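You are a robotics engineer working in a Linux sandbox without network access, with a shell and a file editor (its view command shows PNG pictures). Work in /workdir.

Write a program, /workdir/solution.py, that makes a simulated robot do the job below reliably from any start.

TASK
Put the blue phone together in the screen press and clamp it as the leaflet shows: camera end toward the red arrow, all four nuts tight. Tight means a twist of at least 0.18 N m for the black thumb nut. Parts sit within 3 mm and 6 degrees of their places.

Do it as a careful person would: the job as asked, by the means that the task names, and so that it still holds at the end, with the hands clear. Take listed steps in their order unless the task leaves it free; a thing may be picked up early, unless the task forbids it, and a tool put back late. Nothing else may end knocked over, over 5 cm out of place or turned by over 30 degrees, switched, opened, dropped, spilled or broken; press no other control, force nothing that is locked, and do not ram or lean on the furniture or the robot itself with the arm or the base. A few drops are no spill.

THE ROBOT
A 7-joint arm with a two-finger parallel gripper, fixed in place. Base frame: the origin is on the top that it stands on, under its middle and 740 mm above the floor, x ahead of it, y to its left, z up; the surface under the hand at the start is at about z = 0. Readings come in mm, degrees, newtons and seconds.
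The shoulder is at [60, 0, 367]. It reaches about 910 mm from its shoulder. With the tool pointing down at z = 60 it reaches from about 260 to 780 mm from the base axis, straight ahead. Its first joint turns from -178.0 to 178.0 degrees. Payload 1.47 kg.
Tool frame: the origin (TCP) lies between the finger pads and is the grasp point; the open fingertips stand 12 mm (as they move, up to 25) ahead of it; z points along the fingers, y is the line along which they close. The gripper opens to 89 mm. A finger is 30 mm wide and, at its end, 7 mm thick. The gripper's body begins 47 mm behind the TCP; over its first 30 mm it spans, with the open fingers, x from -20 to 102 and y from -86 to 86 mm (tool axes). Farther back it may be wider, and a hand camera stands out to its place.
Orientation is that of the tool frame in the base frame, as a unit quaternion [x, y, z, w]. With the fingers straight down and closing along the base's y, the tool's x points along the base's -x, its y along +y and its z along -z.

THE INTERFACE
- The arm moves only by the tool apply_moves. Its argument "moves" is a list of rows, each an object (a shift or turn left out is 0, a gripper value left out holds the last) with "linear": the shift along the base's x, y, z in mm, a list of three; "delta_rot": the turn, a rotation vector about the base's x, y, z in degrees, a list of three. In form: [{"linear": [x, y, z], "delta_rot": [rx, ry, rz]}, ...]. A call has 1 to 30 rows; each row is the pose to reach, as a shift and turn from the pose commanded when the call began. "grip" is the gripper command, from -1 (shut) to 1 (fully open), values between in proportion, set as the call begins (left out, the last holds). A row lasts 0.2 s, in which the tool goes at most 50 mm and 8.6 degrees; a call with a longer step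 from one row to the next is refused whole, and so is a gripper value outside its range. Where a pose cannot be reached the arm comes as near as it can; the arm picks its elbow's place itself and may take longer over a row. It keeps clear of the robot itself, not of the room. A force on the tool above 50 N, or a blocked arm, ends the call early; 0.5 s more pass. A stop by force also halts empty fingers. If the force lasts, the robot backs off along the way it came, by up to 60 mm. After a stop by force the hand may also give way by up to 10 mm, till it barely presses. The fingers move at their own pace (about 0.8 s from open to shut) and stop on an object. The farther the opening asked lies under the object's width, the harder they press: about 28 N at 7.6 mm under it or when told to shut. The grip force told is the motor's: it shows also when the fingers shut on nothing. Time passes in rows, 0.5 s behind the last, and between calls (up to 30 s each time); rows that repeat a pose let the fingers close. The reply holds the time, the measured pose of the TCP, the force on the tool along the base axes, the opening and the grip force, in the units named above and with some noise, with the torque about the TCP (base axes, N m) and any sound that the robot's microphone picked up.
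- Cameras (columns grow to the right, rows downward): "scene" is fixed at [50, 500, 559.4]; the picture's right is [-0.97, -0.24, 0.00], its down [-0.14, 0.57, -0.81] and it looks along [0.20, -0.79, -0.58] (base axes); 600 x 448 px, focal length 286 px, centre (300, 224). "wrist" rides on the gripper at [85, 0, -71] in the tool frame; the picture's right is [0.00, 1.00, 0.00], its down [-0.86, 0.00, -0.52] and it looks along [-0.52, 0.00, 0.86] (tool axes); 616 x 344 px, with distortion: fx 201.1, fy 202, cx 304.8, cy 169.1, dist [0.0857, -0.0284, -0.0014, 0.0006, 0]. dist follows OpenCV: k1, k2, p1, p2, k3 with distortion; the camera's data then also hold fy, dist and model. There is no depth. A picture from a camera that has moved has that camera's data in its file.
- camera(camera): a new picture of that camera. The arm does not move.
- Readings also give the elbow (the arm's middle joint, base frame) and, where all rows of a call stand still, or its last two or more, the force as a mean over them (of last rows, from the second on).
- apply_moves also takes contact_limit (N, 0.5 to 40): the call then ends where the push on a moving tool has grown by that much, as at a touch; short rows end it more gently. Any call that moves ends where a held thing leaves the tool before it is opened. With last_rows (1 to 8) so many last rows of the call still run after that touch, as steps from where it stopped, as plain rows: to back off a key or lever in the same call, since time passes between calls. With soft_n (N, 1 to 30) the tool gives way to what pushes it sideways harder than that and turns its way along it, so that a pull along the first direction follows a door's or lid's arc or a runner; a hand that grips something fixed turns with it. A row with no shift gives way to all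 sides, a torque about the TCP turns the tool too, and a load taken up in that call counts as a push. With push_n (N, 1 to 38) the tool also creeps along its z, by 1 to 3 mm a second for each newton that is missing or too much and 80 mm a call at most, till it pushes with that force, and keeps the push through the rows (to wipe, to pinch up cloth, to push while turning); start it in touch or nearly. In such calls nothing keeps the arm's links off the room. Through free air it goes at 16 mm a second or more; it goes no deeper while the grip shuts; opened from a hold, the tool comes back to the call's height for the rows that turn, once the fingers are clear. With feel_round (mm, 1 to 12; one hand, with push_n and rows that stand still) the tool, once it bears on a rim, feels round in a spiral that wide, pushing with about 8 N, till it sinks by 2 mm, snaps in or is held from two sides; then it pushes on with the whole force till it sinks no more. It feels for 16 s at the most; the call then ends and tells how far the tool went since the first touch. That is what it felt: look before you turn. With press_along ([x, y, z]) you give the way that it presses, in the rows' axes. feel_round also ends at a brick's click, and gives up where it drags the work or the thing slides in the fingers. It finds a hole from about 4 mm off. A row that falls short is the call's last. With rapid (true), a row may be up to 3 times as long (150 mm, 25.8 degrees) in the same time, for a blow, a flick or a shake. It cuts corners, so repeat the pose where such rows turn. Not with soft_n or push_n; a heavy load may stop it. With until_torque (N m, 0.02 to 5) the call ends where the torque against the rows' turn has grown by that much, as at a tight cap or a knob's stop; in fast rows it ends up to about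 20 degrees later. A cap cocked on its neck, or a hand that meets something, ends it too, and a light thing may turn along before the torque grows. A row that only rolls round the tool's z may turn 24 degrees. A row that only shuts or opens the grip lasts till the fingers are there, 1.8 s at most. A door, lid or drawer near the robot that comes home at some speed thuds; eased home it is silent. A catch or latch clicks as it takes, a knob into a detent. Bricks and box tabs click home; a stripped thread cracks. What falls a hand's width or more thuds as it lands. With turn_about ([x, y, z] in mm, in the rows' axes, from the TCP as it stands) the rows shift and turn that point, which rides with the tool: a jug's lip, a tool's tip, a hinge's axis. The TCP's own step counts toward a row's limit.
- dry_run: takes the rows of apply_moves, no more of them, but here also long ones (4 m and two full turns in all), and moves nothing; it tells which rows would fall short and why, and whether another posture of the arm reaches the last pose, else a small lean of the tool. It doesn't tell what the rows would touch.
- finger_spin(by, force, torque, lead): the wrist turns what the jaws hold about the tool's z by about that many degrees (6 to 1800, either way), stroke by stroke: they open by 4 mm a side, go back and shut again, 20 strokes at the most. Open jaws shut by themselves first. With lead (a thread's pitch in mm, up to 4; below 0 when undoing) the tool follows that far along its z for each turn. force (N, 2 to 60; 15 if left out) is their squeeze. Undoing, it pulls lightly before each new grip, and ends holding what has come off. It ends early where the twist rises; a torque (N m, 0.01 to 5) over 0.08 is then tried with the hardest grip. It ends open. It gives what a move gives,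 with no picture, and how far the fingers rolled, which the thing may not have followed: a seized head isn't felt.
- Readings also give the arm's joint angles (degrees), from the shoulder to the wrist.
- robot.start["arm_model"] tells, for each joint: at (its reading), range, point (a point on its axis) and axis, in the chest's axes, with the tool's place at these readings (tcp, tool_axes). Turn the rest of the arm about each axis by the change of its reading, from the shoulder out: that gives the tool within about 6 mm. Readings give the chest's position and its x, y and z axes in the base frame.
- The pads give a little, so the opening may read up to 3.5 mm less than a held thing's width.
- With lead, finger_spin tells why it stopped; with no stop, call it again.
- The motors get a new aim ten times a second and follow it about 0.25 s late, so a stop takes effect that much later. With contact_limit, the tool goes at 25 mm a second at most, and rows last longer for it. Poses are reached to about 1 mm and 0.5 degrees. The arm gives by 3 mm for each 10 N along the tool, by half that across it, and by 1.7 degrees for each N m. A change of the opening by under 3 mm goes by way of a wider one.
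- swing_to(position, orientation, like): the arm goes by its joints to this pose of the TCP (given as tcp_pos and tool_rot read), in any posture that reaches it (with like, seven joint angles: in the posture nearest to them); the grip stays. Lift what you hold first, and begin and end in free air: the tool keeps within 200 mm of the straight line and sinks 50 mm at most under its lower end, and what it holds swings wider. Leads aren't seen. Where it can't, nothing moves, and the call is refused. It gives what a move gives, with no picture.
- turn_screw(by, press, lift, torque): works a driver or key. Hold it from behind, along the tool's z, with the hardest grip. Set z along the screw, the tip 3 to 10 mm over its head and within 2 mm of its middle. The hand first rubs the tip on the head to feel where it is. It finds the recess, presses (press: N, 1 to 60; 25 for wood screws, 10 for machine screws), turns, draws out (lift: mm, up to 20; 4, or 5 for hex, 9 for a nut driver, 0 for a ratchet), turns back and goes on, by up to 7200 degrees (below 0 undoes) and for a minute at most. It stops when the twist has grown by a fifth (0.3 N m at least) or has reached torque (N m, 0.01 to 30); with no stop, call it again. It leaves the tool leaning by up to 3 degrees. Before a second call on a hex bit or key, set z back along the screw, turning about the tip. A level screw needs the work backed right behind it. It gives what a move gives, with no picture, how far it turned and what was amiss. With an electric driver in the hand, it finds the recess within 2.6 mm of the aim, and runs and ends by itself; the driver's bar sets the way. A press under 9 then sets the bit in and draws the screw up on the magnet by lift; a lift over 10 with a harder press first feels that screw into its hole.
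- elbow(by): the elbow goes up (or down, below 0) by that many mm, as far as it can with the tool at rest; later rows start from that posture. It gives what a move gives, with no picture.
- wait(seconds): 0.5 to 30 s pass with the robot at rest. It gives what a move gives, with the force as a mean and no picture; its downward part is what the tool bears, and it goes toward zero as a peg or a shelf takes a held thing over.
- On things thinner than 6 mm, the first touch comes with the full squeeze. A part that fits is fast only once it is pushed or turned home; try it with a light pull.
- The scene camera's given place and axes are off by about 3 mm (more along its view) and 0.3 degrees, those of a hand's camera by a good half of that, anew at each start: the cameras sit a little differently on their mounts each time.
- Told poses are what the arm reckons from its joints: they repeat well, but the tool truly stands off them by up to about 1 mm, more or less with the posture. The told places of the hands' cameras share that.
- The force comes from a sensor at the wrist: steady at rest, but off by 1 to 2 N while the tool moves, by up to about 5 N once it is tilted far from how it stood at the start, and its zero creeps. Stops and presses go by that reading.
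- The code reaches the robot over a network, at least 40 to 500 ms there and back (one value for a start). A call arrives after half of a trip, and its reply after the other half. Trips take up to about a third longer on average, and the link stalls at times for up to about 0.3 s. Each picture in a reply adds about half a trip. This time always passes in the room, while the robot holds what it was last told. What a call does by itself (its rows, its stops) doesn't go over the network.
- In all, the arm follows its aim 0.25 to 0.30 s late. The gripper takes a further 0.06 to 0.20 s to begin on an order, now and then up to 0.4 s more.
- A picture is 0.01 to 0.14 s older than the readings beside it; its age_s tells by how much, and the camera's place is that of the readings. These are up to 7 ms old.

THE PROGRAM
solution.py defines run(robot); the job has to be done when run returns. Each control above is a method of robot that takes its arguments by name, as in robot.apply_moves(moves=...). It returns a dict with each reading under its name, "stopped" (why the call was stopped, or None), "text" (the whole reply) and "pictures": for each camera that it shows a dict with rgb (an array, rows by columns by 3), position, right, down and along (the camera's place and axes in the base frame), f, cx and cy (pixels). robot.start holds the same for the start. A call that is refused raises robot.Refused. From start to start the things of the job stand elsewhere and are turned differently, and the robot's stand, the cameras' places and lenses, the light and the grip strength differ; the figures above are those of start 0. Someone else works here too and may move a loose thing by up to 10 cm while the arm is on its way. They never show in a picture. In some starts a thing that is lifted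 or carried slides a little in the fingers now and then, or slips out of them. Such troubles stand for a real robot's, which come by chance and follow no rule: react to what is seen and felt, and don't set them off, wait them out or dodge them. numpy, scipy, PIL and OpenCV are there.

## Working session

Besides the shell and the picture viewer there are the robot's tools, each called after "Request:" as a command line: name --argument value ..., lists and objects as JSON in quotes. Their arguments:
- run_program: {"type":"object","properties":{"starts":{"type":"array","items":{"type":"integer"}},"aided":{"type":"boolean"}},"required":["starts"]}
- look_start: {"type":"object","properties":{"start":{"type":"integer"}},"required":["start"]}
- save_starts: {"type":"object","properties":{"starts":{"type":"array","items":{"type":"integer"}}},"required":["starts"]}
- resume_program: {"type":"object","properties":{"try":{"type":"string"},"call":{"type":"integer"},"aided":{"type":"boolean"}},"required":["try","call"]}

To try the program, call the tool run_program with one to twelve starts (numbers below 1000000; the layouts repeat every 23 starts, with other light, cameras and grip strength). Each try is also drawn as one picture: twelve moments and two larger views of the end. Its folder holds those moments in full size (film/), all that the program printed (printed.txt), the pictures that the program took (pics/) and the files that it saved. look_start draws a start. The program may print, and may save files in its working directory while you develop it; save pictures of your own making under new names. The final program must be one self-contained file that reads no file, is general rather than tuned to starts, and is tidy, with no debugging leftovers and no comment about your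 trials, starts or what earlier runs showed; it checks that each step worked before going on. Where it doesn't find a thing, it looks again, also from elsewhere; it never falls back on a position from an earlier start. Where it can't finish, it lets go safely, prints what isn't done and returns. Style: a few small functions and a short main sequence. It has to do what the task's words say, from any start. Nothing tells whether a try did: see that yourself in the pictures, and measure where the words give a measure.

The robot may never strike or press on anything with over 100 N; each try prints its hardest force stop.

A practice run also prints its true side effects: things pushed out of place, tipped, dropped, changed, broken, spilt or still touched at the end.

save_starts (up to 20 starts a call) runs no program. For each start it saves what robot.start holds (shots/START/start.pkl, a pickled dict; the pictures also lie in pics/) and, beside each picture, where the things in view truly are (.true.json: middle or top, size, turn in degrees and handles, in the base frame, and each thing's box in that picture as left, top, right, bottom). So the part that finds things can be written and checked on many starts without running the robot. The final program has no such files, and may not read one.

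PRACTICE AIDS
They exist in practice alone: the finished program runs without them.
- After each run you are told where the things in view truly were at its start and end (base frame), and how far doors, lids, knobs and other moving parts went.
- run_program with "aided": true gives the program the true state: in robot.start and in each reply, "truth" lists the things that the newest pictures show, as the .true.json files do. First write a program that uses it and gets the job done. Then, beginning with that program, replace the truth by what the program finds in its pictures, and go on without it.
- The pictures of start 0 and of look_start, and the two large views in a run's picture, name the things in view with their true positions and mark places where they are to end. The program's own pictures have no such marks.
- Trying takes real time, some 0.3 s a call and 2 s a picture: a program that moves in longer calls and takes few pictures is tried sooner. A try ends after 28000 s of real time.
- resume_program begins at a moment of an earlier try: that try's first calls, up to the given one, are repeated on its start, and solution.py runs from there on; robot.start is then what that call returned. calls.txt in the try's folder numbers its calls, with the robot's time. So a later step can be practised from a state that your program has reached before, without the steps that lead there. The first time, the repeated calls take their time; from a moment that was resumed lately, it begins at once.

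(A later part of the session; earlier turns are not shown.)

```bash
cd /workdir && cat src/a_geom.py src/b_vision.py
```

```text
"""Assembles the blue phone in the screen press and clamps it.

Lengths are mm, angles degrees, poses 4x4 matrices. A part's frame has its origin on its
underside and x toward its camera end; the press's frame has x along the red arrow.
"""
from contextlib import contextmanager, suppress
from copy import copy
from dataclasses import dataclass
from functools import cache, cached_property
from itertools import combinations, cycle, islice, product

import cv2
import numpy as np
from scipy.spatial.transform import Rotation


# ---------------------------------------------------------------- poses

def pose(xyz=(0, 0, 0), turn=(0, 0, 0)):
    """Pose (or stack of poses) from a shift and a rotation vector."""
    T = np.zeros(np.broadcast(xyz, turn).shape[:-1] + (4, 4))
    T[..., :3, :3] = Rotation.from_rotvec(np.array(turn, float), degrees=True).as_matrix()
    T[..., :3, 3] = xyz
    T[..., 3, 3] = 1
    return T


def at(x=0.0, y=0.0, z=0.0, yaw=0.0):
    return pose((x, y, z), (0, 0, yaw))


def carry(T, points):
    return np.asarray(points, float) @ np.swapaxes(T[..., :3, :3], -1, -2) + (
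        T[:3, 3] if T.ndim == 2 else T[:, None, :3, 3])


def between(start, goal):
    """The shift and rotation vector, six numbers, that nudge one pose into the other."""
    turn = Rotation.from_matrix(goal[:3, :3] @ start[:3, :3].T)
    return np.r_[(goal - start)[:3, 3], turn.as_rotvec(degrees=True)]


def nudge(T, step):
    """The pose shifted, and turned about its own origin, along the outer frame's axes."""
    step = np.asarray(step, float)
    moved = pose(turn=step[..., 3:]) @ T
    moved[..., :3, 3] = T[:3, 3] + step[..., :3]
    return moved


def unlike(poses, other):
    """How much poses differ, counting a degree like a millimetre."""
    return norm((poses - other)[..., :3, :] * [40, 40, 40, 1], axis=(-2, -1))


def yaw_of(T):
    return np.degrees(np.arctan2(T[1, 0], T[0, 0]))


def tilt_of(T):
    return np.degrees(np.arccos(T[..., 2, 2].clip(-1, 1)))


inv, norm = np.linalg.inv, np.linalg.norm
UP = np.array([0.0, 0.0, 1.0])
DOWN = pose(turn=(180, 0, 0))
SHOULDER = np.array([60.0, 0.0, 367.0])
RANDOM = np.random.default_rng(0)
CORNERS = [(1, 1), (-1, -1), (1, -1), (-1, 1)]


# ---------------------------------------------------------------- shapes

@dataclass
class Slab:
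    """An upright prism with rounded corners; without height it is a painted mark."""
    x: float
    y: float
    length: float
    width: float
    radius: float
    foot: float
    top: float
    colour: str = ""

    def outline_distance(self, p):
        qx = abs(p[..., 0] - self.x) - self.length / 2 + self.radius
        qy = abs(p[..., 1] - self.y) - self.width / 2 + self.radius
        return (np.hypot(np.maximum(qx, 0), np.maximum(qy, 0))
                + np.minimum(np.maximum(qx, qy), 0) - self.radius)

    def distance(self, p):
        side = self.outline_distance(p)
        up = np.maximum(p[..., 2] - self.top, self.foot - p[..., 2])
        return (np.hypot(np.maximum(side, 0), np.maximum(up, 0))
                + np.minimum(np.maximum(side, up), 0))

    def outline(self, step):
        """Points round the slab at height zero, and their outward normals."""
        half = np.array([self.length / 2, self.width / 2, 0]) - [self.radius, self.radius, 0]
        ends = half * np.array([(1, -1, 0), (1, 1, 0), (-1, 1, 0), (-1, -1, 0), (1, -1, 0)])
        centres, angles = [], []
        for k in range(4):
            for t in spread(norm(ends[k + 1] - ends[k]) / step):
                centres.append(ends[k] + t * (ends[k + 1] - ends[k]))
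                angles.append(k)
            for t in spread(self.radius * 1.6 / min(step, 2.5)):
                centres.append(ends[k + 1])
                angles.append(k + t)
        angles = np.array(angles) * np.pi / 2
        normals = np.c_[np.cos(angles), np.sin(angles), 0 * angles]
        return np.array(centres) + self.radius * normals + [self.x, self.y, 0], normals

    def hides(self, points, eye):
        rays = eye - points + 1e-9
        low = np.array([self.x - self.length / 2, self.y - self.width / 2, self.foot]) + 0.2
        high = np.array([self.x + self.length / 2, self.y + self.width / 2, self.top]) - 0.2
        a, b = ((low - points) / rays).T.copy(), ((high - points) / rays).T.copy()
        enter, leave = np.minimum(a, b).max(0, initial=0), np.maximum(a, b).min(0, initial=1)
        hit = enter < leave
        if hit.any():
            path = points[hit] + np.linspace(enter[hit], leave[hit], 5)[..., None] * rays[hit]
            hit[hit] = (self.outline_distance(path) < -0.15).any(0) & (self.distance(points[hit]) > -0.15)
        return hit


def spread(count):
    count = int(np.ceil(count))
    return (np.arange(count) + 0.5) / max(count, 1)


def square_grid(half, step):
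    line = np.arange(-(half // step), half // step + 1) * step
    return np.stack([*np.meshgrid(line, line), np.zeros((len(line),) * 2)], -1)


def disc(x, y, diameter, foot, top, colour=""):
    return Slab(x, y, diameter, diameter, diameter / 2, foot, top, colour)


class Shape:
    """A body made of slabs, with the edges and the colours that a camera sees of it."""

    def __init__(self, *slabs, step=2.5, lines=(), tint=""):
        self.slabs, self.tint = slabs, tint or slabs[0].colour
        self.solids = [s for s in slabs if s.top > s.foot]
        self.colours = {s.colour: s.top for s in slabs if s.colour}
        rims = [rim for s in slabs for rim in self._rims(s, step)]
        for a, b in np.array(lines):
            points = np.linspace(a, b, 14)[1:-1]
            rims.append((points, (b - a) / norm(b - a) + 0 * points, np.zeros(12)))
        self.rim, self.along, self.side = map(np.concatenate, zip(*rims))
        self.size, self.extent = norm(self.rim[:, :2], axis=1).max(), norm(self.rim, axis=1).max()
        self.height, self.small = self.rim[:, 2].max(), bool(self.size < 25)

    def _rims(self, slab, step):
        """Points on a slab's free edges, their directions, and 1 for its top or -1 for its foot."""
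        points, normals = slab.outline(step)
        for z in {slab.foot, slab.top}:
            side = np.sign(2 * z - slab.foot - slab.top)
            keep = (self.distance(points + 0.3 * normals + (z - 0.3 * side) * UP) > 0) | (side == 0)
            yield points[keep] + z * UP, np.cross(UP, normals[keep]), np.full(keep.sum(), side)

    def distance(self, points):
        return np.min([s.distance(points) for s in self.solids], axis=0)

    def outline_distance(self, points):
        return np.min([s.outline_distance(points) for s in self.solids], axis=0)

    def hides(self, points, eye):
        """Which of the points lie behind this shape, seen from the eye (all in its frame)."""
        return np.any([s.hides(points, eye) for s in self.solids], axis=0)

    def edges(self, eye):
        """Points on the edges that show from the eye, and the edges' directions."""
        rays = eye - self.rim
        shown = (np.cross(rays, self.along)[:, 2] > 0) | (rays[:, 2] * self.side >= 0)
        points, along = [self.rim[shown]], [self.along[shown]]
        for s in self.solids:
            away = np.array([s.x - eye[0], s.y - eye[1], 0])
            if s.length == 2 * s.radius and norm(away) > 2 * s.radius:
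                sine = s.radius / norm(away)
                for side, t in product((1, -1), spread((s.top - s.foot) / 2.5)):
                    out = side * np.sqrt(1 - sine ** 2) * away[[1, 0, 2]] * [-1, 1, 0] - away * sine
                    points.append([out * sine + [s.x, s.y, s.foot + t * (s.top - s.foot)]])
                    along.append([[0, 0, side]])
        points, along = np.concatenate(points), np.concatenate(along)
        shown = ~self.hides(points, eye)
        return points[shown], along[shown]

    def pattern(self, colour, points):
        """Seen from above: 1 where the shape has this colour, -1 in a band round that, else 0."""
        sign = np.zeros(points.shape[:-1])
        for s in self.slabs:
            if s.colour == colour:
                sign[s.outline_distance(points) < min(5, s.width / 2)] = -1
        for s in self.slabs:
            inside = s.outline_distance(points) < 0
            sign[inside] = 1 if s.colour == colour else -abs(sign[inside]) * bool(s.colour)
        return sign

    def silhouette(self, eye):
        """Points across the line of sight, with 1 where the shape shows there and -1 beside it."""
        middle = self.height / 2 * UP
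        across_sight = np.linalg.svd((eye - middle)[None])[2][1:]
        reach = np.hypot(self.size, self.height / 2) + 2
        flat = square_grid(reach, reach / 10.5).reshape(-1, 3)[:, :2]
        points = middle + flat[norm(flat, axis=1) < reach] @ across_sight
        return points, 2 * self.hides(2 * points - eye, eye) - 1

    @cached_property
    def spots(self):
        """For each colour, sample points of its pattern with their signs."""
        found = {}
        for colour, z in self.colours.items():
            points = RANDOM.uniform(-1, 1, (40000, 3)) * [self.size + 5, self.size + 5, 0] + [0, 0, z]
            sign = self.pattern(colour, points)
            keep = np.r_[np.flatnonzero(sign > 0)[:120], np.flatnonzero(sign < 0)[:120]]
            found[colour] = points[keep], sign[keep]
        return found


def balanced(sign):
    """Weights that take the mean over the positive places less the mean over the negative ones."""
    return ((sign > 0) / max(1, (sign > 0).sum()) - (sign < 0) / max(1, (sign < 0).sum())).astype("f4")


@dataclass(eq=False)
class Kind:
    """A sort of thing, and how it is handled."""
    name: str
    shape: Shape
    period: int = 360       # the turn after which it looks the same again
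    lookalike: tuple = ()   # turns after which it looks nearly the same
    grips: tuple = ()       # (x, y, height of the fingertips, direction of the tool's x, width)
    spare_grips: tuple = ()     # further grips for a part that has fallen over
    reversible: bool = False
    tilts: tuple = (30,)    # by how much it may lie tilted after a fall
    mouth: float = 34       # height above the bench at which it meets its guides in the press
    rim: float = 0          # height above its seat below which the fingertips cannot go


@dataclass(eq=False)
class Thing:
    kind: Kind
    pose: np.ndarray
    sureness: float = 0
    placed: bool = False
    tumbled: bool = False

    def local(self, points):
        return carry(inv(self.pose), points)


def sureness_of(thing):
    return thing.sureness


def apart(thing, other):
    return norm((thing.pose - other.pose)[:2, 3])


def across(width, bite, places=(0, 20, -20, 40, -40)):
    return tuple((x, 0, bite, 0, width) for x in places)


def all_round(width, bite):
    return tuple((0, 0, bite, yaw, width) for yaw in range(0, 180, 15))


PRESS = Kind("press", Shape(
    Slab(0, 0, 204, 112, 6, 0, 12),
    *(disc(a * x, b * y, *size) for a, b in CORNERS for x, y, *size in (
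        (52, 35.4, 5, 12, 21), (67, 20.4, 5, 12, 21), (86, 40, 12, 12, 38.5), (86, 40, 6, 38.5, 61.7))),
    step=3, lines=list(combinations([(80, -11, 12), (98, 0, 12), (80, 11, 12)], 2))))
BLOCK = Kind("corner block", Shape(
    Slab(0, 8, 28, 12, 0, 0, 22, "pale"), Slab(8, 0, 12, 28, 0, 0, 22, "pale"),
    disc(-7, 8, 6, 0, 0), disc(8, -7, 6, 0, 0), disc(-7, 8, 6, 22, 22, "hole"), disc(8, -7, 6, 22, 22, "hole"),
    lines=[((x, y, 0), (x, y, 22)) for x, y in ((14, 14), (-14, 14), (-14, 2), (2, -14), (14, -14))],
    step=1.2, tint="cream"),
    lookalike=(90, -90, 180), grips=((2, 0, 6, 0, 28), (0, 2, 6, 90, 28)), spare_grips=((0, 0, 6, 45, 39.6),),
    reversible=True, tilts=(45, 90), mouth=21)
PAD = Kind("press pad", Shape(Slab(0, 0, 120, 57, 4, 0, 8, "red")),
           period=180, grips=across(57, 1.5))
BODY = Kind("phone body", Shape(
    Slab(0, 0, 119.6, 56.7, 7, 0, 8, "blue"), Slab(0, 0, 116.5, 53.5, 5.2, 8, 8),
    Slab(-49.9, 0, 13.5, 47.7, 2, 7.8, 7.8, "dark"), Slab(21.1, 0, 2, 53, 0, 7.8, 7.8, "dark"),
    disc(50.6, 15.6, 9.8, 1.2, 1.2)),
    lookalike=(180,), grips=across(57, 1.5))
BATTERY = Kind("battery", Shape(
    Slab(0, 0, 61.8, 46, 1.5, 0, 4.6, "dark"), Slab(28.4, 13.8, 5, 10.6, 0, 4.6, 4.6, "gold"), step=2),
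    lookalike=(180,), grips=across(46, 0.8, (0, 15, -15)) + ((0, 0, 0.8, 90, 62),), mouth=30, rim=7.6)
BOARD = Kind("main board", Shape(
    Slab(0, 0, 36, 51, 4, 0, 1.6, "green"), Slab(-2, -8, 24, 26, 1, 2.6, 4.8, "metal"),
    Slab(10.7, 16.2, 10, 10, 1.5, 1.6, 5), step=2),
    lookalike=(180,), mouth=32, rim=7.6,
    grips=((-2, -8, 2, 90, 24), (-11, -8, 2, 0, 26), (0, 0, -1.5, 0, 51), (0, 0, -1.5, 90, 36)))
SCREEN = Kind("touch screen", Shape(
    Slab(0, 0, 120, 57, 7, 0, 2.4, "pale"), Slab(0, 0, 93.5, 51, 0, 2.4, 2.4, "dark"),
    Slab(51.5, 0, 15, 18, 2, 2.4, 2.4, "red"), tint="dark"),
    grips=across(57, -1.2))
PLATE = Kind("press plate", Shape(
    Slab(0, 0, 194, 104, 6, 0, 8, "glass"), Slab(0, 0, 64, 16, 4, 8, 32, "dark"), step=4, tint="dark"),
    period=180, grips=across(16, 13, (0,)), mouth=62)
BUFFER = Kind("buffer", Shape(disc(0, 0, 18, 0, 9, "yellow"), disc(0, 0, 7, 9, 9), step=1),
              period=0, grips=all_round(18, 1.5), reversible=True, tilts=(30, 60, 90), mouth=62)
NUT = Kind("thumb nut", Shape(
    disc(0, 0, 25.4, 4, 14, "black"), disc(0, 0, 13, 0, 4), disc(0, 0, 6.8, 14, 14), step=1, tint="dark"),
    period=0, grips=all_round(26, 3), tilts=(30, 60, 90, 120, 150, 180), mouth=62)
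PARTS = (PLATE, SCREEN, PAD, BODY, BATTERY, BOARD, BLOCK, BUFFER, NUT)
LEAFLET = Kind("leaflet", Shape(Slab(0, 0, 420, 300, 0, -1, 0), step=8))
PROP = Kind("leaflet with its prop", Shape(Slab(0, 0, 420, 300, 0, -100, 0), step=20))
WALL = Kind("unseen space behind the leaflets", Shape(Slab(0, 90, 4000, 100, 0, 0, 1000), step=200))
STAND = Kind("robot's stand", Shape(Slab(0, 32, 282, 368, 0, 0, 101), disc(-105, 165, 70, 101, 900), step=20))
TIGHT = 0.25    # N m; the nuts need 0.18
STILL, LYING = (0.3, 0.3, 0.3, 0.3, 0.3, 0.3), (3, 3, 0.6, 0.1, 0.1, 5)     # doubts about a pose
LEANING, TUMBLED = (3, 3, 5, 10, 10, 4), (1.5, 1.5, 1.5, 5, 5, 5)
STAND_OFF = at(z=-35)
SURE = 0.48     # sureness from which a sighting counts as a part


# ---------------------------------------------------------------- seeing

def ramp(value, low, high):
    return np.clip((value - low) / (high - low), 0, 1)


def sample(image, pixels, how=cv2.INTER_LINEAR):
    grid = pixels.astype("f4").reshape(-1, pixels.shape[-2], 2)
    return cv2.remap(image, grid, None, how).reshape(pixels.shape[:-1] + image.shape[2:])


def surround(image, limit):
    """The median of a wide patch round each pixel, kept within the limit."""
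    coarse = cv2.medianBlur((255 * ramp(image[::3, ::3], -limit, limit)).round().astype("u1"), 27)
    return (cv2.resize(coarse, image.shape[::-1]) / 127.5 - 1) * limit


def tip_depth(opening):
    """How far the fingertips stand ahead of the TCP; they swing on 55 mm links."""
    return np.sqrt(55 ** 2 - (opening / 2 - 9) ** 2) - 30
< truncated lines 342-452 >
            edge=cv2.GaussianBlur(slope / (slope + 0.08), (0, 0), 0.7))
        return {name: (image * self.clear).astype("f4") for name, image in maps.items()}

    def find_edges(self, points, along, window):
        """For each point: the nearest strong edge's pixel, the normal there, and a weight."""
        pixels = self.project(points)
        tangent = self.project(points + along) - pixels
        tangent /= norm(tangent, axis=1, keepdims=True) + 1e-9
        normal = tangent[:, ::-1] * [1, -1]
        offsets = np.arange(-window - 1.5, window + 1.6, 0.5)
        line = pixels[:, None] + offsets[:, None] * normal[:, None]
        profile = np.mean([sample(self.smooth, line + k * tangent[:, None], cv2.INTER_CUBIC) for k in (-1, 0, 1)], 0)
        slope = norm(profile[:, 2:] - profile[:, :-2], axis=2)
        before, peak, after, offsets = slope[:, :-2], slope[:, 1:-1], slope[:, 2:], offsets[2:-2]
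        merit = ((peak >= before) & (peak >= after)) * np.sqrt(peak) * np.exp(-(offsets / window) ** 2)
        merit *= sample(self.clear, line[:, 2:-2]) > 0.99
        best = np.arange(len(points)), merit.argmax(1)
        bend = np.minimum(before[best] - 2 * peak[best] + after[best], -1e-6)
        shift = offsets[best[1]] + np.clip((before[best] - after[best]) / bend / 4, -0.3, 0.3)
        return pixels + shift[:, None] * normal, normal, ramp(peak[best], 3, 16) * (merit[best] > 0)


def seen_edges(thing, view, others):
    points, along = thing.kind.shape.edges(thing.local(view.eye))
    shown = view.shows(carry(thing.pose, points), others)
    return points[shown], along[shown]


def edge_equations(thing, view, others, window):
    """Pixel errors of the model's edges, their weights, and how they change per mm along each axis."""
    points, along = seen_edges(thing, view, others)
    points = carry(thing.pose, points)
    if not len(points):
        return points, np.zeros(0), np.zeros(0), points
    found, normal, weight = view.find_edges(points, along @ thing.pose[:3, :3].T, window)
    pixels = view.project(points)
    slope = np.array([((view.project(points + axis) - pixels) * normal).sum(1) for axis in np.eye(3) / 10]).T
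    error = ((found - pixels) * normal).sum(1)
    return points, error, weight / (1 + (error / (0.4 * window)) ** 2), 10 * slope


def fit_edges(thing, views, doubt, others=(), prior=None, windows=(2.5, 2, 1.5, 1.5, 1, 1, 1)):
    """Pulls the thing's pose onto the edges in the views; returns the share of its edges found."""
    prior, stiffness = thing.pose if prior is None else prior, 1 / np.square(doubt)
    for window in windows:
        equations = [edge_equations(thing, view, others, window) for view in views]
        points, error, weight, slope = map(np.concatenate, zip(*equations))
        J = np.c_[slope, np.radians(np.cross(points - thing.pose[:3, 3], slope))]
        off = between(prior, thing.pose)
        step = np.linalg.solve(J.T * weight @ J + np.diag(stiffness), J.T @ (weight * error) - stiffness * off)
        thing.pose = nudge(thing.pose, step)
    return ramp(weight, 0.05, 0.45).sum() / max(len(weight), 30)


def colour_probes(thing, view, others):
    """For each colour of the thing, the points to test in this view and their weights."""
    shape, eye = thing.kind.shape, thing.local(view.eye)
    as_a_whole = thing.tumbled and shape.small
    for colour, (points, sign) in ({shape.tint: shape.silhouette(eye)} if as_a_whole else shape.spots).items():
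        keep = view.shows(carry(thing.pose, points), others)
        for s in shape.solids:
            if s.colour == colour:
                keep &= ~s.hides(2 * points - eye, eye) | (s.outline_distance(points) < 0) | as_a_whole
        for other in others:
            if (thing.kind, colour, other.kind) == (BATTERY, "dark", BODY):     # the rim of its bay is dark too
                keep &= (sign > 0) | (BODY.shape.distance(other.local(carry(thing.pose, points))) > 8)
        if (sign[keep] > 0).sum() > 10:
            yield colour, points[keep], balanced(sign[keep])


def likeness(thing, views, others=()):
    """From 0 to 1: how well the colours of the thing show where its pose says they should."""
    scores = {}
    for view in views:
        for colour, points, weights in colour_probes(thing, view, others):
            score = sample(view.maps[colour], view.project(points, thing.pose)) @ weights
            scores.setdefault(colour, []).append(score)
    means = [max(np.mean(s), 0.2 if colour == "pale" else 0.03) for colour, s in scores.items()]
    return float(np.exp(np.mean(np.log(means)))) if means else 0.0


def search_pose(thing, views, doubt, others=(), ignore="", counts=(900, 400, 300, 200, 200, 200, 200)):
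    """Moves the thing to the pose nearby that fits colours and edges best; returns that score."""
    probes = []
    for view in views:
        colours = [p for p in colour_probes(thing, view, others) if p[0] != ignore]
        probes += [(view, colour, points, weights / len(colours)) for colour, points, weights in colours]
        points = seen_edges(thing, view, others)[0]
        if len(points):
            probes.append((view, "edge", points, np.full(len(points), 1.5 / max(len(points), 30))))
    mean, cover = np.zeros(6), np.eye(6)
    for count in counts:
        steps = RANDOM.multivariate_normal(mean, cover, count)
        poses = nudge(thing.pose, steps * doubt)
        score = -0.01 * (steps ** 2).sum(1)
        for view, name, points, weights in probes:
            score += sample(view.maps[name], view.project(points, poses)) @ weights / len(views)
        best = steps[np.argsort(-score)[:25]]
        mean, cover = best[:8].mean(0), 0.8 * np.cov(best.T) + 0.2 * cover
    thing.pose = nudge(thing.pose, mean * doubt)
    return score.max()


def mosaic(views, name, grid, others=()):
    """A colour map laid out on a grid of points, each taken from the views most nearly above it."""
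    total, weights = np.zeros(grid.shape[:2]), np.zeros(grid.shape[:2])
    for view in views:
        rays = view.eye - grid
        weight = (rays[..., 2] / norm(rays, axis=2)) ** 24 * view.shows(grid, others)
        total += weight * sample(view.maps[name], view.project(grid))
        weights += weight
    return (total / (weights + 1e-12)).astype("f4")


def spot(kind, views, middle, half, others=()):
    """Rough poses of the likeliest things of this kind lying flat in a square round the middle."""
    shape = kind.shape
    step = 1.25 if shape.small else 2.0 if shape.size < 50 else 3.0
    grid, patch = square_grid(half + shape.size, step) + middle, square_grid(shape.size + 6, step)
    maps = {c: mosaic(views, c, grid + [0, 0, z], others) for c, z in shape.colours.items()}
    best, turn = np.zeros(grid.shape[:2], "f4"), np.zeros(grid.shape[:2])
    for yaw in range(0, kind.period or 1, 12 if shape.size < 50 else 6):
        local = carry(at(yaw=-yaw), patch)
        score = np.prod([np.maximum(cv2.filter2D(image, -1, balanced(shape.pattern(c, local))), 0.04)
                         for c, image in maps.items()], 0)
        turn[score > best], best = yaw, np.maximum(best, score)
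    for _ in range(6 if shape.small else 3):
        cell = np.unravel_index(best.argmax(), best.shape)
        if best[cell] ** (1 / len(maps)) < 0.17:
            return
        yield Thing(kind, at(*grid[cell], turn[cell]))
        cv2.circle(best, (int(cell[1]), int(cell[0])), int(min(shape.size + 4, 40) / step), 0, -1)


def refine(thing, views, doubt, others):
    """A copy of the thing, moved within the doubt to where it fits the views best."""
    guess, doubt = copy(thing), np.array([*doubt[:5], doubt[5] if thing.kind.period or thing.tumbled else 0.01])
    search_pose(guess, views, doubt, others)
    edges = fit_edges(guess, views, doubt / 2, others, prior=thing.pose)
    sunk = -carry(guess.pose, guess.kind.shape.rim)[:, 2].min()
    guess.sureness = np.sqrt(edges * likeness(guess, views, others)) - 0.1 * ramp(sunk, 1.5, 5)
    return guess


def measure(thing, views, others=()):
    """Turns a rough pose into an exact one, flat unless the views say otherwise; returns how sure it is."""
    if thing.tumbled:
        best = refine(thing, views, TUMBLED, others)
        thing.pose, thing.sureness = best.pose, best.sureness
        return thing.sureness
    top, level = carry(thing.pose, thing.kind.shape.slabs[0].top * UP), thing.pose[2, 3]
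    flat = at(*top[:2], level * (level > 11), yaw_of(thing.pose))
    best = refine(Thing(thing.kind, flat), views, LYING, others)
    for turn in thing.kind.lookalike:
        if 0.2 < best.sureness < 0.8:
            best = max(best, refine(Thing(thing.kind, flat @ at(yaw=turn)), views, LYING, others), key=sureness_of)
    for start in (best, thing):
        free = refine(start, views, LEANING, others) if start.sureness > 0.2 and best.sureness < 0.88 else best
        if free.sureness > best.sureness + (0.2 if thing.kind.shape.small else 0.05):
            best = free
    thing.pose, thing.sureness = best.pose, best.sureness
    return thing.sureness


def spot_specks(kind, views, middle, known, others):
    """Places in space, the likeliest first, where the views agree on a patch of the kind's tint and size."""
    grid = np.concatenate([square_grid(160, 3) + [*middle[:2], z] for z in range(2, 78, 5)])
    total, count = 0, 0
    for view in views:
        image = view.maps[kind.shape.tint].copy()
        for thing in known:
            pixels = view.project(thing.kind.shape.rim, thing.pose)
            cv2.fillConvexPoly(image, cv2.convexHull(pixels.round().astype("i4")), 0)
        shown = view.shows(grid, others)
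        total, count = total + shown * np.log(sample(image, view.project(grid)) + 0.02), count + shown
    agreed = np.dstack(np.split(np.exp(total / np.maximum(count, 1)) * ramp(count, 0.5, 2), 16))
    radius = min(kind.shape.size, 35) / 3
    score = cv2.GaussianBlur(agreed, (0, 0), radius / 2.5) - cv2.GaussianBlur(agreed, (0, 0), 1.5 * radius)
    score = np.concatenate(np.moveaxis(score, 2, 0))
    while score.max() > 0.08:
        place = grid[np.unravel_index(score.argmax(), score.shape)]
        yield place
        score[norm((grid - place)[..., :2], axis=2) < kind.shape.size + 8] = 0


def find_attitude(kind, speck, views, others):
    """The part at a speck, in whichever attitude fits the views best and rests on something."""
    shape, guesses = kind.shape, []
    doubt = np.array([2 + shape.size / 10] * 3 + [12] * 3)
    spins = range(0, kind.period or 1, 45 if shape.small else 90)
    for (tilt, spin), yaw in product([(0, 0), *product(kind.tilts, spins)], range(0, 360, 30)):
        turned = at(*speck, yaw) @ pose(turn=(tilt, 0, 0)) @ at(z=-shape.height / 2, yaw=spin)
        guesses.append(Thing(kind, turned, tumbled=True))
        guesses[-1].sureness = search_pose(guesses[-1], views, doubt, counts=(200, 120, 100))
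    for count, share in ((16, 0.7), (6, 0.4)):
        best = sorted(guesses, key=sureness_of)[-count:]
        guesses = [refine(guess, views, share * doubt, others) for guess in best]
    for guess in guesses:
        rim = carry(guess.pose, shape.rim)
        gap = min([rim[:, 2].min()] + [other.kind.shape.distance(other.local(rim)).min() for other in others])
        guess.sureness -= 0.1 * ramp(abs(gap), 1, 4) * shape.small
    return max(guesses, key=sureness_of)


def spot_press(view):
    """(Score, pose) for each red speck that may be the arrow on the press's plain metal base."""
    _, _, stats, middles = cv2.connectedComponentsWithStats((view.maps["red"] > 0.3).astype("u1"))
    logs, line = np.log(view.rgb + 10), np.linspace(-1, 1, 25)
    for middle, area in zip(middles[1:], stats[1:, 4]):
        arrow, right, below = view.on_level(middle + [(0, 0), (1, 0), (0, 1)], 12)
        if not 50 < area * norm(np.cross(right - arrow, below - arrow)) < 350 or norm(arrow) > 900:
            continue
        poses = pose(arrow, np.arange(0, 360, 1.5)[:, None] * [0, 0, 1]) @ at(-86, 0, -12)

        def colours(x, y):
            points = np.stack(np.broadcast_arrays(x, y, 12), -1).reshape(-1, 3)
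            return sample(logs, view.project(points, poses))

        steps = [colours(90 * line, s * 53) - colours(90 * line, s * 59) for s in (1, -1)]
        steps += [colours(s * 99, 45 * line) - colours(s * 105, 45 * line) for s in (1, -1)]
        face = colours(np.linspace(-90, 65, 20)[:, None], np.linspace(-48, 48, 10))
        tint, light = face - face.mean(2, keepdims=True), face.mean(2)
        score = (ramp(norm(steps, axis=3), 0, 0.25).mean((0, 2))
                 - 8 * norm(tint - np.median(tint, 1)[:, None], axis=2).mean(1)
                 - 3 * abs(light[:, 10:] - light[:, :-10]).mean(1))
        yield score.max(), poses[score.argmax()]


def fit_leaflet(poses, views):
    """The exact pose near the likeliest of these: a leaflet is busy, with a sharp outline and a plain surround."""
    rim, out = LEAFLET.shape.slabs[0].outline(24)
    total, count = 0, 30
    for view in views:
        face, edge, near, far = (view.project(ring, poses)
                                 for ring in (0.8 * rim, rim, rim + 7 * out, rim + 20 * out))
        shown = (sample(view.clear, edge) > 0.99) & (sample(view.clear, far) > 0.99)
        score = [sample(view.maps["edge"], ring) * shown for ring in (face, edge, near, far)]
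        total, count = total + np.sum(score, 2).T @ [0.3, 1, -0.9, -0.4], count + shown.sum(1)
    leaflet = Thing(LEAFLET, poses[(total / count).argmax()])
    fit_edges(leaflet, views, [8, 8, 0.3, 0.1, 0.1, 1], windows=(4, 3, 2, 2))
    return leaflet.pose


def spot_leaflets(press, views):
    """The two leaflets that are propped up behind the press."""
    feet = np.array(list(product(range(-800, 400, 5), range(120, 400, 4), [0])))
    for _ in range(2):
        leaflet = Thing(PROP, fit_leaflet(press.pose @ pose(feet, (60, 0, 0)) @ at(y=150), views))
        yield leaflet
        feet = feet[abs(feet[:, 0] - press.local(leaflet.pose[:3, 3])[0]) > 440]


def calibrate(press, views):
    """Fits the press's pose and the camera's place on the hand together; returns the latter."""
    stiffness, moved = 1 / np.square([50, 50, 0.01, 0.02, 0.02, 20, 2, 2, 3, 0.2, 0.2, 0.2]), np.zeros(12)
    for window in (6, 5, 4, 3, 3, 2, 2, 1.5, 1.5, 1, 1):
        normal, pull = np.diag(stiffness), -stiffness * moved
        for view in views:
            points, error, weight, slope = edge_equations(press, view, (), window)
            levers = [np.radians(np.cross(points - origin, slope)) for origin in (press.pose[:3, 3], view.eye)]
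            J = np.c_[slope, levers[0], -slope @ view.hand[:3, :3], -levers[1] @ view.hand[:3, :3]]
            normal, pull = normal + J.T * weight @ J, pull + J.T @ (weight * error)
        step = np.linalg.solve(normal, pull)
        moved += step
        press.pose = nudge(press.pose, step[:6])
        for view in views:
            view.mount = nudge(view.mount, step[6:])
    return views[0].mount
```

```bash
cd /workdir && sed -n 20,136p src/b_vision.py
```

```text
def tip_depth(opening):
    """How far the fingertips stand ahead of the TCP; they swing on 55 mm links."""
    return np.sqrt(55 ** 2 - (opening / 2 - 9) ** 2) - 30


def camera_pose(picture):
    T = np.eye(4)
    axes = np.array([picture["right"], picture["down"], picture["along"]]).T
    T[:3, :3], T[:3, 3] = Rotation.from_matrix(axes).as_matrix(), picture["position"]
    return T


def in_sight(points, eye, others):
    """Which of the points none of the other things hides from the eye."""
    shown, rays = np.ones(len(points), bool), (points - eye) / norm(points - eye, axis=1, keepdims=True)
    for other in others:
        shape, offset = other.kind.shape, other.pose[:3, 3] - eye
        near = shown & (offset @ offset - (rays @ offset) ** 2 < shape.extent ** 2)
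        if near.any():
            shown[near] = ~shape.hides(other.local(points[near]), other.local(eye))
    return shown


class View:
    """A picture with its camera's pose, which is hand @ mount."""

    def __init__(self, picture, hand, mount, opening=None):
        self.rgb, self.hand, self.mount = np.asarray(picture["rgb"], "f4"), hand, mount
        self.focal = np.array([picture["f"], picture.get("fy", picture["f"])])
        self.centre = np.array([picture["cx"], picture["cy"]]) - 0.5
        self.lens = picture.get("dist", [0] * 5)
        self.clear = np.zeros(self.rgb.shape[:2], "f4")
        self.clear[2:-2, 2:-2] = 1
        if opening is not None:
            self._blank_gripper(opening)

    def _blank_gripper(self, opening):
        parts = [[(15.5, -0.6, 7.6, 0.6), (15.5, -0.6, 7.6, -18)],
                 [(15.5, -0.6, 12, -15), (15.5, -0.6, 12, -38)],
                 [(16, -0.6, 18, -37), (16, -0.6, 22, -50)],
                 [(12, -3, 20, -42), (12, -12, 60, -72)]]
        for part, side in product(parts, (1, -1)):
            corners = [(s * x, side * (opening / 2 + y), tip_depth(opening) + z)
                       for x, *span, z in part for y in span for s in (1, -1)]
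            hull = cv2.convexHull(self.project(corners, self.hand).round().astype("i4"))
            cv2.fillConvexPoly(self.clear, hull, 0)
        self.clear[int(self.project((22, 0, -45), self.hand)[1]):] = 0

    @property
    def pose(self):
        return self.hand @ self.mount

    @property
    def eye(self):
        return self.pose[:3, 3]

    def project(self, points, frame=np.eye(4)):
        """Pixels of points that are given in a frame, or in each of a stack of frames."""
        T = np.moveaxis(inv(self.pose) @ frame, -2, 0)[:3].astype("f4")
        x, y, z = T[..., :3] @ np.reshape(points, (-1, 3)).T.astype("f4") + T[..., 3:]
        x, y = (x / np.maximum(z, 1)).clip(-9, 9), (y / np.maximum(z, 1)).clip(-9, 9)
        k1, k2, p1, p2, k3, fx, fy, cx, cy = np.r_[self.lens, self.focal, self.centre].astype("f4")
        r = np.minimum(x * x + y * y, 3.4)
        gain = 1 + r * (k1 + r * (k2 + r * k3)) + 2 * p1 * y + 2 * p2 * x
        pixels = np.stack([fx * (x * gain + p2 * r) + cx, fy * (y * gain + p1 * r) + cy], -1)
        return pixels.reshape(frame.shape[:-2] + np.shape(points)[:-1] + (2,))

    def on_level(self, pixels, z):
        """Where the rays through these pixels meet the level plane at z."""
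        bent = ((pixels - self.centre) / self.focal).reshape(-1, 1, 2)
        rays = cv2.undistortPoints(bent, np.eye(3), np.array(self.lens, float))[:, 0]
        rays = np.c_[rays, np.ones(len(rays))] @ self.pose[:3, :3].T
        return self.eye + rays * (z - self.eye[2]) / rays[:, 2:]

    def shows(self, points, others=()):
        shown = sample(self.clear, self.project(points)) > 0.99
        shown[shown] = in_sight(points[shown], self.eye, others)
        return shown

    @cached_property
    def smooth(self):
        return cv2.GaussianBlur(self.rgb, (0, 0), 0.6)

    @cached_property
    def maps(self):
        """How well each pixel fits each colour, judged against the grey of the bench top."""
        logs = np.log(self.smooth + 10)
        warmth, light = logs[..., 0] - logs[..., 2], logs.mean(2)
        lit = (self.clear > 0) & (light > np.percentile(light[self.clear > 0], 80) - 0.5)
        grey = lit & (abs(warmth - np.percentile(warmth[lit], 30)) < 0.05)
        red, green, blue = np.moveaxis(logs - np.median(logs[grey], 0), 2, 0)
        light, a, b = (red + green + blue) / 3, red - green, green - blue
        plain = ramp(np.hypot(a, b), 0.32, 0.2)
        dark, shade = ramp(light, -0.4, -0.7) * plain, surround(light, 3)
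        pale = ramp(light - np.maximum(shade, -0.3), 0.03, 0.18) * plain
        warmth = a + b - surround(a + b, 0.06)
        pits = cv2.morphologyEx(light, cv2.MORPH_BLACKHAT, cv2.getStructuringElement(cv2.MORPH_ELLIPSE, (17, 17)))
        slope = np.hypot(*(norm(cv2.Sobel(logs, -1, *axis), axis=2) for axis in ((1, 0), (0, 1)))) / 8
        bare = ramp(abs(light + 0.1), 0.4, 0.3) * ramp(np.hypot(a, b), 0.1, 0.07) * ramp(a + b, -0.07, -0.04)
        maps = dict(
            red=ramp(a, 0.35, 0.6) * ramp(b, 0.7, 0.45),
            yellow=ramp(b, 0.45, 0.75) * ramp(a, 0.45, 0.3),
            gold=ramp(b, 0.12, 0.25) * ramp(a, 0.45, 0.3) * ramp(a, 0, 0.06),
            blue=ramp(a + b, -0.2, -0.45) * ramp(b, -0.05, -0.15),
            green=ramp(a, -0.12, -0.25) * ramp(b, 0.03, 0.12),
            glass=ramp(b - a, 0.02, 0.06) * ramp(a, -0.01, -0.05) * plain,
            dark=dark,
            black=0.35 * dark + 0.65 * ramp(light - cv2.blur(shade.clip(-0.7, 0), (61, 61)), -0.33, -0.58) * plain,
            metal=ramp(light, -0.7, -0.4) * plain,
            pale=pale,
            cream=np.maximum(ramp(warmth, 0.03, 0.1) * ramp(warmth, 0.45, 0.3) * ramp(light, -1, -0.7),
                             pale * ramp(self.smooth[..., 0], 240, 250)),
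            hole=ramp(pits, 0.15, 0.5),
            bare=np.minimum(bare, cv2.dilate(cv2.erode(bare * (slope < 0.07), np.ones((5, 5))), np.ones((9, 9)))),
            edge=cv2.GaussianBlur(slope / (slope + 0.08), (0, 0), 0.7))
        return {name: (image * self.clear).astype("f4") for name, image in maps.items()}
```

```bash
cd /workdir && cat src/c_arm.py src/d_plan.py
```

```text
# ---------------------------------------------------------------- the arm

class Setback(Exception):
    """A step did not work out; it may be tried again after a fresh look."""


class Lost(Setback):
    """A part is not where it was thought to be."""

    def __init__(self, thing, what):
        super().__init__(f"the {thing.kind.name} {what}")
        self.thing = thing


def to_polar(hand):
    """Radius and azimuth about the first joint, height, roll of the wrist, and two angles of lean."""
    x, y, _ = hand[:3, 3] - SHOULDER
    azimuth = np.degrees(np.arctan2(y, x))
    turn = Rotation.from_matrix((at(yaw=-azimuth) @ hand @ DOWN)[:3, :3])
    return np.r_[np.hypot(x, y), azimuth, hand[2, 3], turn.as_euler("zyx", degrees=True)]


def from_polar(polar):
    polar = np.asarray(polar, float)
    turn = Rotation.from_euler("zyx", polar[..., 3:], degrees=True).as_rotvec(degrees=True)
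    return pose(SHOULDER * [1, 1, 0], polar[..., 1:2] * UP) @ pose(polar[..., :3] * [1, 0, 1], turn) @ DOWN


def line(start, goal, step):
    """Poses along the straight way, at most one step apart."""
    change = between(start, goal)
    count = int(max(norm(change[:3]) / step, norm(change[3:]) / 7)) + 1
    return nudge(start, np.linspace(0, 1, count + 1)[1:, None] * change)


def arc(start, goal, step):
    """Poses along the way round the first joint, which keeps the wrist within its range."""
    a, b = to_polar(start), to_polar(goal)
    change = b - a
    length = norm(change[:3] * [1, np.radians(max(a[0], b[0])), 1])
    turn = abs(change[1] + change[3]) + norm(change[4:]) + 0.7 * abs(change[1])
    return from_polar(np.linspace(a, b, int(max(length, 5 * turn) / step) + 2)[1:])


def wrist_of(hands):
    """Where the arm's wrist lies for these poses of the hand."""
    axis = hands[..., :3, 2]
    flange = hands[..., :3, 3] - 247 * axis
    back = np.cross(axis, np.cross(SHOULDER - flange, axis))
    return flange + 76 * back / norm(back, axis=-1, keepdims=True)


def stretch(hands):
    return norm(wrist_of(hands) - SHOULDER, axis=-1)


def wrist_roll(hands):
    """About how far the last joint stands from the middle of its range; a sideways lean adds to it."""
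    out, camera_side, axis = (v[:, 0] + 1j * v[:, 1] for v in (wrist_of(hands) - SHOULDER, hands[..., 0], hands[..., 2]))
    roll = np.angle(camera_side / out, deg=True)
    return np.maximum(abs(roll), abs(roll + 100 * (axis * abs(out) / out).imag))


def in_reach(hands):
    """Whether the arm is long enough, its last joint within range, and the hand clear of its column."""
    corners = carry(hands, [(0, 0, -247), (0, 30, -70), (0, -30, -70), (70, 0, -83)]) - SHOULDER
    return ((stretch(hands) > 112) & (stretch(hands) < 644) & (wrist_roll(hands) < 160)
            & (norm(corners[..., :2], axis=2) > 125).all(1))


class Arm:
    """The robot's controls in terms of poses."""

    def __init__(self, robot):
        self.robot = robot
        self.load = self.hold = None    # the part held, and its pose in the hand
        self.note(robot.start)
        self.mount = inv(self.hand) @ camera_pose(robot.start["pictures"]["wrist"])

    def note(self, reply, way=()):
        """Takes in the readings after a move along that way."""
        self.hand = pose(reply["tcp_pos"], Rotation.from_quat(reply["tool_rot"]).as_rotvec(degrees=True))
        self.opening, self.force, self.stopped = reply["opening"], np.array(reply["wrist_force"]), reply["stopped"]
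        self.elbow, self.joints = np.array(reply["elbow"]), reply["joint angles"]
        self.arrived = not (len(way) == 0 or self.stopped or "commanded pose" in reply["text"]
                            or norm(between(self.hand, way[-1])) > 4)
        self.aim = way[-1] if self.arrived else self.hand
        if self.load:
            self.load.pose = self.hand @ self.hold
            if reply["finger_force"] < 3 or "left" in (self.stopped or ""):
                thing, self.load = self.load, None
                if len(way):    # a slip shows some rows after it began
                    thing.pose = way[max(0, unlike(np.array(way), self.hand).argmin() - 3)] @ self.hold
                self.set_fingers(self.opening)
                raise Lost(thing, "slipped out of the fingers")

    def rows(self, poses):
        changes = [between(self.aim, goal).tolist() for goal in poses]
        return [{"linear": change[:3], "delta_rot": change[3:]} for change in changes]

    def can_follow(self, poses):
        return self.robot.dry_run(moves=self.rows(poses))["text"].startswith("every row is in reach")

    def follow(self, poses, **options):
        """Goes through the poses; returns whether it got to the end."""
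        for k in range(0, len(poses), 30):
            part = poses[k:k + 30]
            self.note(self.robot.apply_moves(moves=self.rows(part), **options), part)
            if not self.arrived:
                return False
        return True

    def move(self, goal, step=20, **options):
        return self.follow(line(self.aim, goal, step), **options)

    def settle(self, goal, within=(0.35, 0.35, 0.35)):
        """Goes to a pose nearby, and again until the hand reads close to it along each of its axes."""
        for _ in range(6):
            if (abs(carry(inv(goal), self.hand[:3, 3])) < within).all():
                return
            self.follow([goal @ at(z=-1.5), goal])

    def lift_elbow(self):
        """Brings the elbow back up when it has wandered to one side."""
        sideways = np.cross(UP, wrist_of(self.hand) - SHOULDER)
        if abs((self.elbow - SHOULDER) @ sideways) > 70 * norm(sideways):
            with suppress(self.robot.Refused):
                self.note(self.robot.elbow(by=200), [self.aim])

    def set_fingers(self, opening):
        self.follow([self.aim] * 3, grip=float(np.clip(opening / 44.5 - 1, -1, 1)))

    def look(self):
        picture = self.robot.camera(camera="wrist")["pictures"]["wrist"]
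        return View(picture, self.hand, self.mount, self.opening)


# ---------------------------------------------------------------- finding a way

class Bench:
    """What is known of the bench: fixed things, parts, and a map of whatever else covers it."""
    CELL, HALF = 4, 600

    def __init__(self, press, leaflets):
        self.press, self.things, self.failed_grasps = press, [], []
        wall = Thing(WALL, at(*carry(leaflets[0].pose, (0, 150, 0))[:2], yaw=yaw_of(press.pose)))
        self.screens = [Thing(STAND, at()), wall] + leaflets
        self.homes = {leaflet: leaflet.pose[:3, 3] for leaflet in leaflets}
        self.fixed = [press] + self.screens
        self.grid = square_grid(self.HALF, self.CELL) + press.pose[:3, 3]
        self.bare, self.heights = np.zeros(self.grid.shape[:2], bool), np.zeros(self.grid.shape[:2], "f4")

    def besides(self, *these):
        return [thing for thing in self.fixed + self.things if thing not in these]

    def loose(self, kind=None):
        return [thing for thing in self.things if not thing.placed and kind in (None, thing.kind)]

    def on_press(self, thing):
        return PRESS.shape.outline_distance(self.press.local(thing.pose[:3, 3])) < 0

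    def astray(self, thing):
        return thing.tumbled or thing.pose[2, 3] > 14 or self.on_press(thing)

    def admit(self, thing):
        """Notes a sighting, unless a surer one explains the same patch."""
        rivals = [other for other in self.things if same_patch(thing, other) or same_patch(other, thing)]
        if thing.sureness > SURE and all(thing.sureness > r.sureness and not self.astray(r) for r in rivals):
            self.things = [other for other in self.things if other not in rivals] + [thing]

    @contextmanager
    def trying(self, grasp):
        """Remembers a grasp that leads to a setback, so that another is chosen next."""
        try:
            yield
        except Setback:
            self.failed_grasps.append(grasp.hand)
            raise

    def map_clutter(self, views):
        """Notes where the bench is bare, and elsewhere up to what height no view saw past what is there."""
        bare = cv2.erode((mosaic(views, "bare", self.grid, self.fixed) > 0.5).astype("u1"), np.ones((3, 3)))
        patches = cv2.connectedComponents(bare | self.covered_by(self.press, 20))[1]
        self.bare, solid = patches == patches[len(patches) // 2, len(patches) // 2], True
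        for z in (2, 7, 12, 18, 25, 33, 42, 52, 64):
            points = self.grid + z * UP
            shown = np.array([view.shows(points, self.fixed) for view in views])
            bare = np.array([sample(view.maps["bare"], view.project(points)) for view in views])
            solid &= (bare * shown).sum(0) <= np.minimum(1.3, shown.sum(0) / 2)
            self.heights[solid] = z + 3
        for thing in [self.press] + [thing for thing in self.things if thing.sureness > 0.62]:
            self.unmap(thing)

    def unmap(self, thing):
        """Takes a recognised thing out of the clutter; under one that lies flat the bench is bare."""
        self.heights[self.covered_by(thing)] = 0
        if thing.pose[2, 3] < 1.5 and tilt_of(thing.pose) < 2:
            self.bare |= self.covered_by(thing, 14) & (self.heights == 0)

    def covered_by(self, thing, margin=5):
        return thing.kind.shape.outline_distance(thing.local(self.grid)) < margin

    def read(self, chart, points):
        return sample(chart, (points - self.grid[0, 0])[..., :2] / self.CELL)

    def overlap(self, hands, balls):
        """For each pose of the hand, about how many of the balls dip into the clutter."""
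        ring = np.array([(0.85 * np.cos(a), 0.85 * np.sin(a), -0.7) for a in np.arange(8) * np.pi / 4])
        points = carry(hands, balls[:, :3])[:, :, None] + balls[:, 3, None, None] * ring
        points = points.reshape(len(hands), -1, 3)
        return ramp(self.read(self.heights, points) - points[..., 2].clip(0), 0, 10).sum(1) / len(ring)

    def clears(self, hands, balls, floor):
        """For each pose of the hand, whether it keeps above that floor and well above the clutter."""
        centres = carry(hands, balls[:, :3])
        least = np.maximum(floor, self.read(cv2.dilate(self.heights, np.ones((9, 9))), centres) + 15)
        return (centres[..., 2] - balls[:, 3] > least).all(1)


def hand_balls(opening):
    """The hand as balls (x, y, z, radius) in the tool frame; the large ones include a margin."""
    y, tip = opening / 2, tip_depth(opening)
    side = [(x, y + 3.5, tip - up, 3.5) for up in (3, 10) for x in (-12, -6, 0, 6, 12)]
    side += [(x, y + out, tip - 1, 1.3) for out in (1, 6) for x in (-14, 14)]
    side += [(x, y + 6, tip - up, 6) for up in (21, 31) for x in (-10, 0, 10)]
    side += [(-6, y + 10, tip - 45, 12), (6, y + 10, tip - 45, 12), (0, y + 18, tip - 60, 18),
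             (0, y + 25, tip - 80, 22), (0, 15, -70, 26), (0, 38, -70, 26), (0, 22, -100, 42),
             (0, 22, -135, 42), (0, 45, -163, 22)]
    middle = [(-32, 0, -100, 28), (93, 0, -83, 25), (62, 0, -104, 22),
              (0, 0, -175, 46), (0, 0, -215, 46), (0, 0, -255, 55)]
    return np.array([np.multiply(ball, (1, s, 1, 1)) for ball in side for s in (1, -1)] + middle)


def body_balls(arm):
    """The hand as it is now, with what it holds."""
    if not arm.load:
        return hand_balls(arm.opening)
    rim = arm.load.kind.shape.rim
    rim = carry(arm.hold, rim[::len(rim) // 70 + 1])
    return np.r_[hand_balls(arm.opening), np.c_[rim, np.ones(len(rim))]]


def room(hands, balls, obstacles):
    """For each pose of the hand, the least gap between the obstacles and the balls or the forearm."""
    wrist = wrist_of(hands)[:, None]
    forearm = wrist + np.array([[0], [0.12], [0.25]]) * (SHOULDER + 120 * UP - wrist)
    centres = np.concatenate([carry(hands, balls[:, :3]), forearm], 1)
    radii = np.broadcast_to(np.r_[balls[:, 3], 70, 65, 65], centres.shape[:2])
    gaps = np.where(radii > 10, centres[..., 2] - radii, 30)
    for thing in obstacles:
        near = np.square(centres - thing.pose[:3, 3]).sum(2) < (radii + thing.kind.shape.extent + 25) ** 2
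        if near.any():
            gaps[near] = np.minimum(gaps[near], thing.kind.shape.distance(thing.local(centres[near])) - radii[near])
    return gaps.min(1)


def routes(arm, bench, goal):
    """Clear ways to the goal, the lowest first: straight out, round the first joint, straight in."""
    balls, obstacles = body_balls(arm), bench.besides(arm.load)
    margin, floor = (7, 18) if arm.load else (12, 42)

    def in_open_air(hands):
        return (bench.clears(hands, balls, floor).all() and in_reach(hands).all()
                and room(hands, balls, obstacles).min() > margin)

    def exits(hand):
        least, found = min(room(hand[None], balls, obstacles)[0], 3) - 1, {}
        inward = (SHOULDER - hand[:3, 3]) / norm(SHOULDER - hand[:3, 3])
        outward = carry(at(yaw=to_polar(hand)[1]), (0.6, 0, 0.8))
        ways = (UP, -hand[:3, 2], inward if stretch(hand) > 220 else outward)
        for length, way in product((0, 15, 30, 50, 80, 120, 180, 260, 340), ways):
            leg = line(hand, nudge(hand, [*(length * way), 0, 0, 0]), 10)
            if in_open_air(leg[-1:]) and room(leg, balls, obstacles).min() > least:
                found[tuple((length * way / 5).round())] = length * (2 - way[2]), leg[-1]
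        return found.values()

    if room(goal[None], balls, obstacles)[0] < -1:
        return
    for (_, out), (_, into) in sorted(product(exits(arm.aim), exits(goal)), key=lambda p: p[0][0] + p[1][0]):
        if in_open_air(arc(out, into, 10)):
            step = 30 if arm.load else 38
            yield [*line(arm.aim, out, 25), out, *arc(out, into, step), into], line(into, goal, 20)


def travel(arm, bench, goals, lower=0, then=np.eye(4)):
    """Goes through free air to the first goal that it can get to and go on from; returns it, or None."""
    for goal in goals:
        for route, way_in in islice(routes(arm, bench, goal), 0, 11, 5):
            if arm.can_follow([*route[::-max(3, len(route) // 20)][::-1], goal, at(z=-lower) @ goal @ then]):
                if arm.follow(route) and (unlike(arm.aim, goal) < 1 or arm.follow(way_in, contact_limit=6)):
                    arm.lift_elbow()
                    return goal
                if arm.stopped:
                    arm.move(at(z=15) @ arm.aim, contact_limit=10)
                    raise Setback("something is in the way of the hand")
                break
    return None


def untwist(arm, bench):
    """Work close to the column can turn the forearm over; high above the bench it is swung back."""
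    azimuth = np.clip(to_polar(arm.hand)[1], -60, 60)
    high = from_polar([380, azimuth, 350, np.clip(to_polar(arm.hand)[3] + arm.joints[6] / 2, -120, 120), 0, 0])
    if travel(arm, bench, [high]) is not None:
        with suppress(arm.robot.Refused):
            turn = Rotation.from_matrix(high[:3, :3]).as_quat()
            arm.note(arm.robot.swing_to(position=high[:3, 3].tolist(), orientation=turn.tolist(),
                                        like=[float(azimuth), -15, 0, 130, 0, 60, 0]))


def viewpoints(arm, bench, target, distance, roll):
    """Poses of the hand from which the camera sees the target from above, the best first."""
    azimuth = to_polar(at(*target) @ DOWN)[1]
    wish, leeway = np.array([0, -14, roll, 0, -0.3]), np.array([12, 10, 50, 0.2, 0.12])
    drawn = wish + leeway * RANDOM.normal(size=(1000, 5)) * np.linspace(0.1, 2.5, 1000)[:, None]
    drawn = drawn[(abs(drawn[:, 3:] - wish[3:]) < (0.7, 0.28)).all(1)]
    turns = Rotation.from_euler("xyz", drawn[:, :3] + [0, 0, azimuth], degrees=True)
    hands = pose(turn=turns.as_rotvec(degrees=True)) @ DOWN
    cameras = hands @ arm.mount
    rays = np.einsum("nij,nj->ni", cameras[:, :3, :3], np.c_[drawn[:, 3:], np.ones(len(drawn))])
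    rays /= norm(rays, axis=1, keepdims=True)
    farther = RANDOM.choice([0, 0, 25, 50], len(rays))
    eyes = target - (distance + farther[:, None]) * rays
    hands[:, :3, 3] = eyes - cameras[:, :3, 3]
    cost = np.square((drawn - wish) / leeway).sum(1) + np.square(rays[:, :2] / 0.2).sum(1) + farther / 12
    cost += 12 * ramp(norm((wrist_of(hands) - SHOULDER)[:, :2], axis=1), 190, 120)
    balls = np.r_[hand_balls(89), hand_balls(arm.opening)]
    free = (in_reach(hands) & (wrist_roll(hands) < 140) & bench.clears(hands, balls, 43)
            & (room(hands, balls, bench.besides()) > 14))
    order = [k for k in np.argsort(cost) if free[k]]
    return list(islice((hands[k] for k in order if in_sight(target[None], eyes[k], bench.screens)[0]), 0, 60, 12))


def look_at(arm, bench, target, distance, roll=0):
    if abs(arm.joints[4]) > 80:
        untwist(arm, bench)
    places = (hand for farther in (0, 30, 90) for hand in viewpoints(arm, bench, target, distance + farther, roll))
    if travel(arm, bench, places) is None:
        raise Setback("no place to look from")
    if arm.opening < 85:
        arm.set_fingers(89)
    return arm.look()


def look_round(arm, bench, target, distance):
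    """Views of a place from three sides, as far as the arm gets there."""
    views = []
    for yaw in RANDOM.uniform(0, 120) + np.array([0, 120, 240, 60, 180, 300]):
        with suppress(Setback):
            if len(views) < 3:
                views.append(look_at(arm, bench, carry(at(*target, yaw), (0.45 * distance, 0, 0)), distance))
    return views
```

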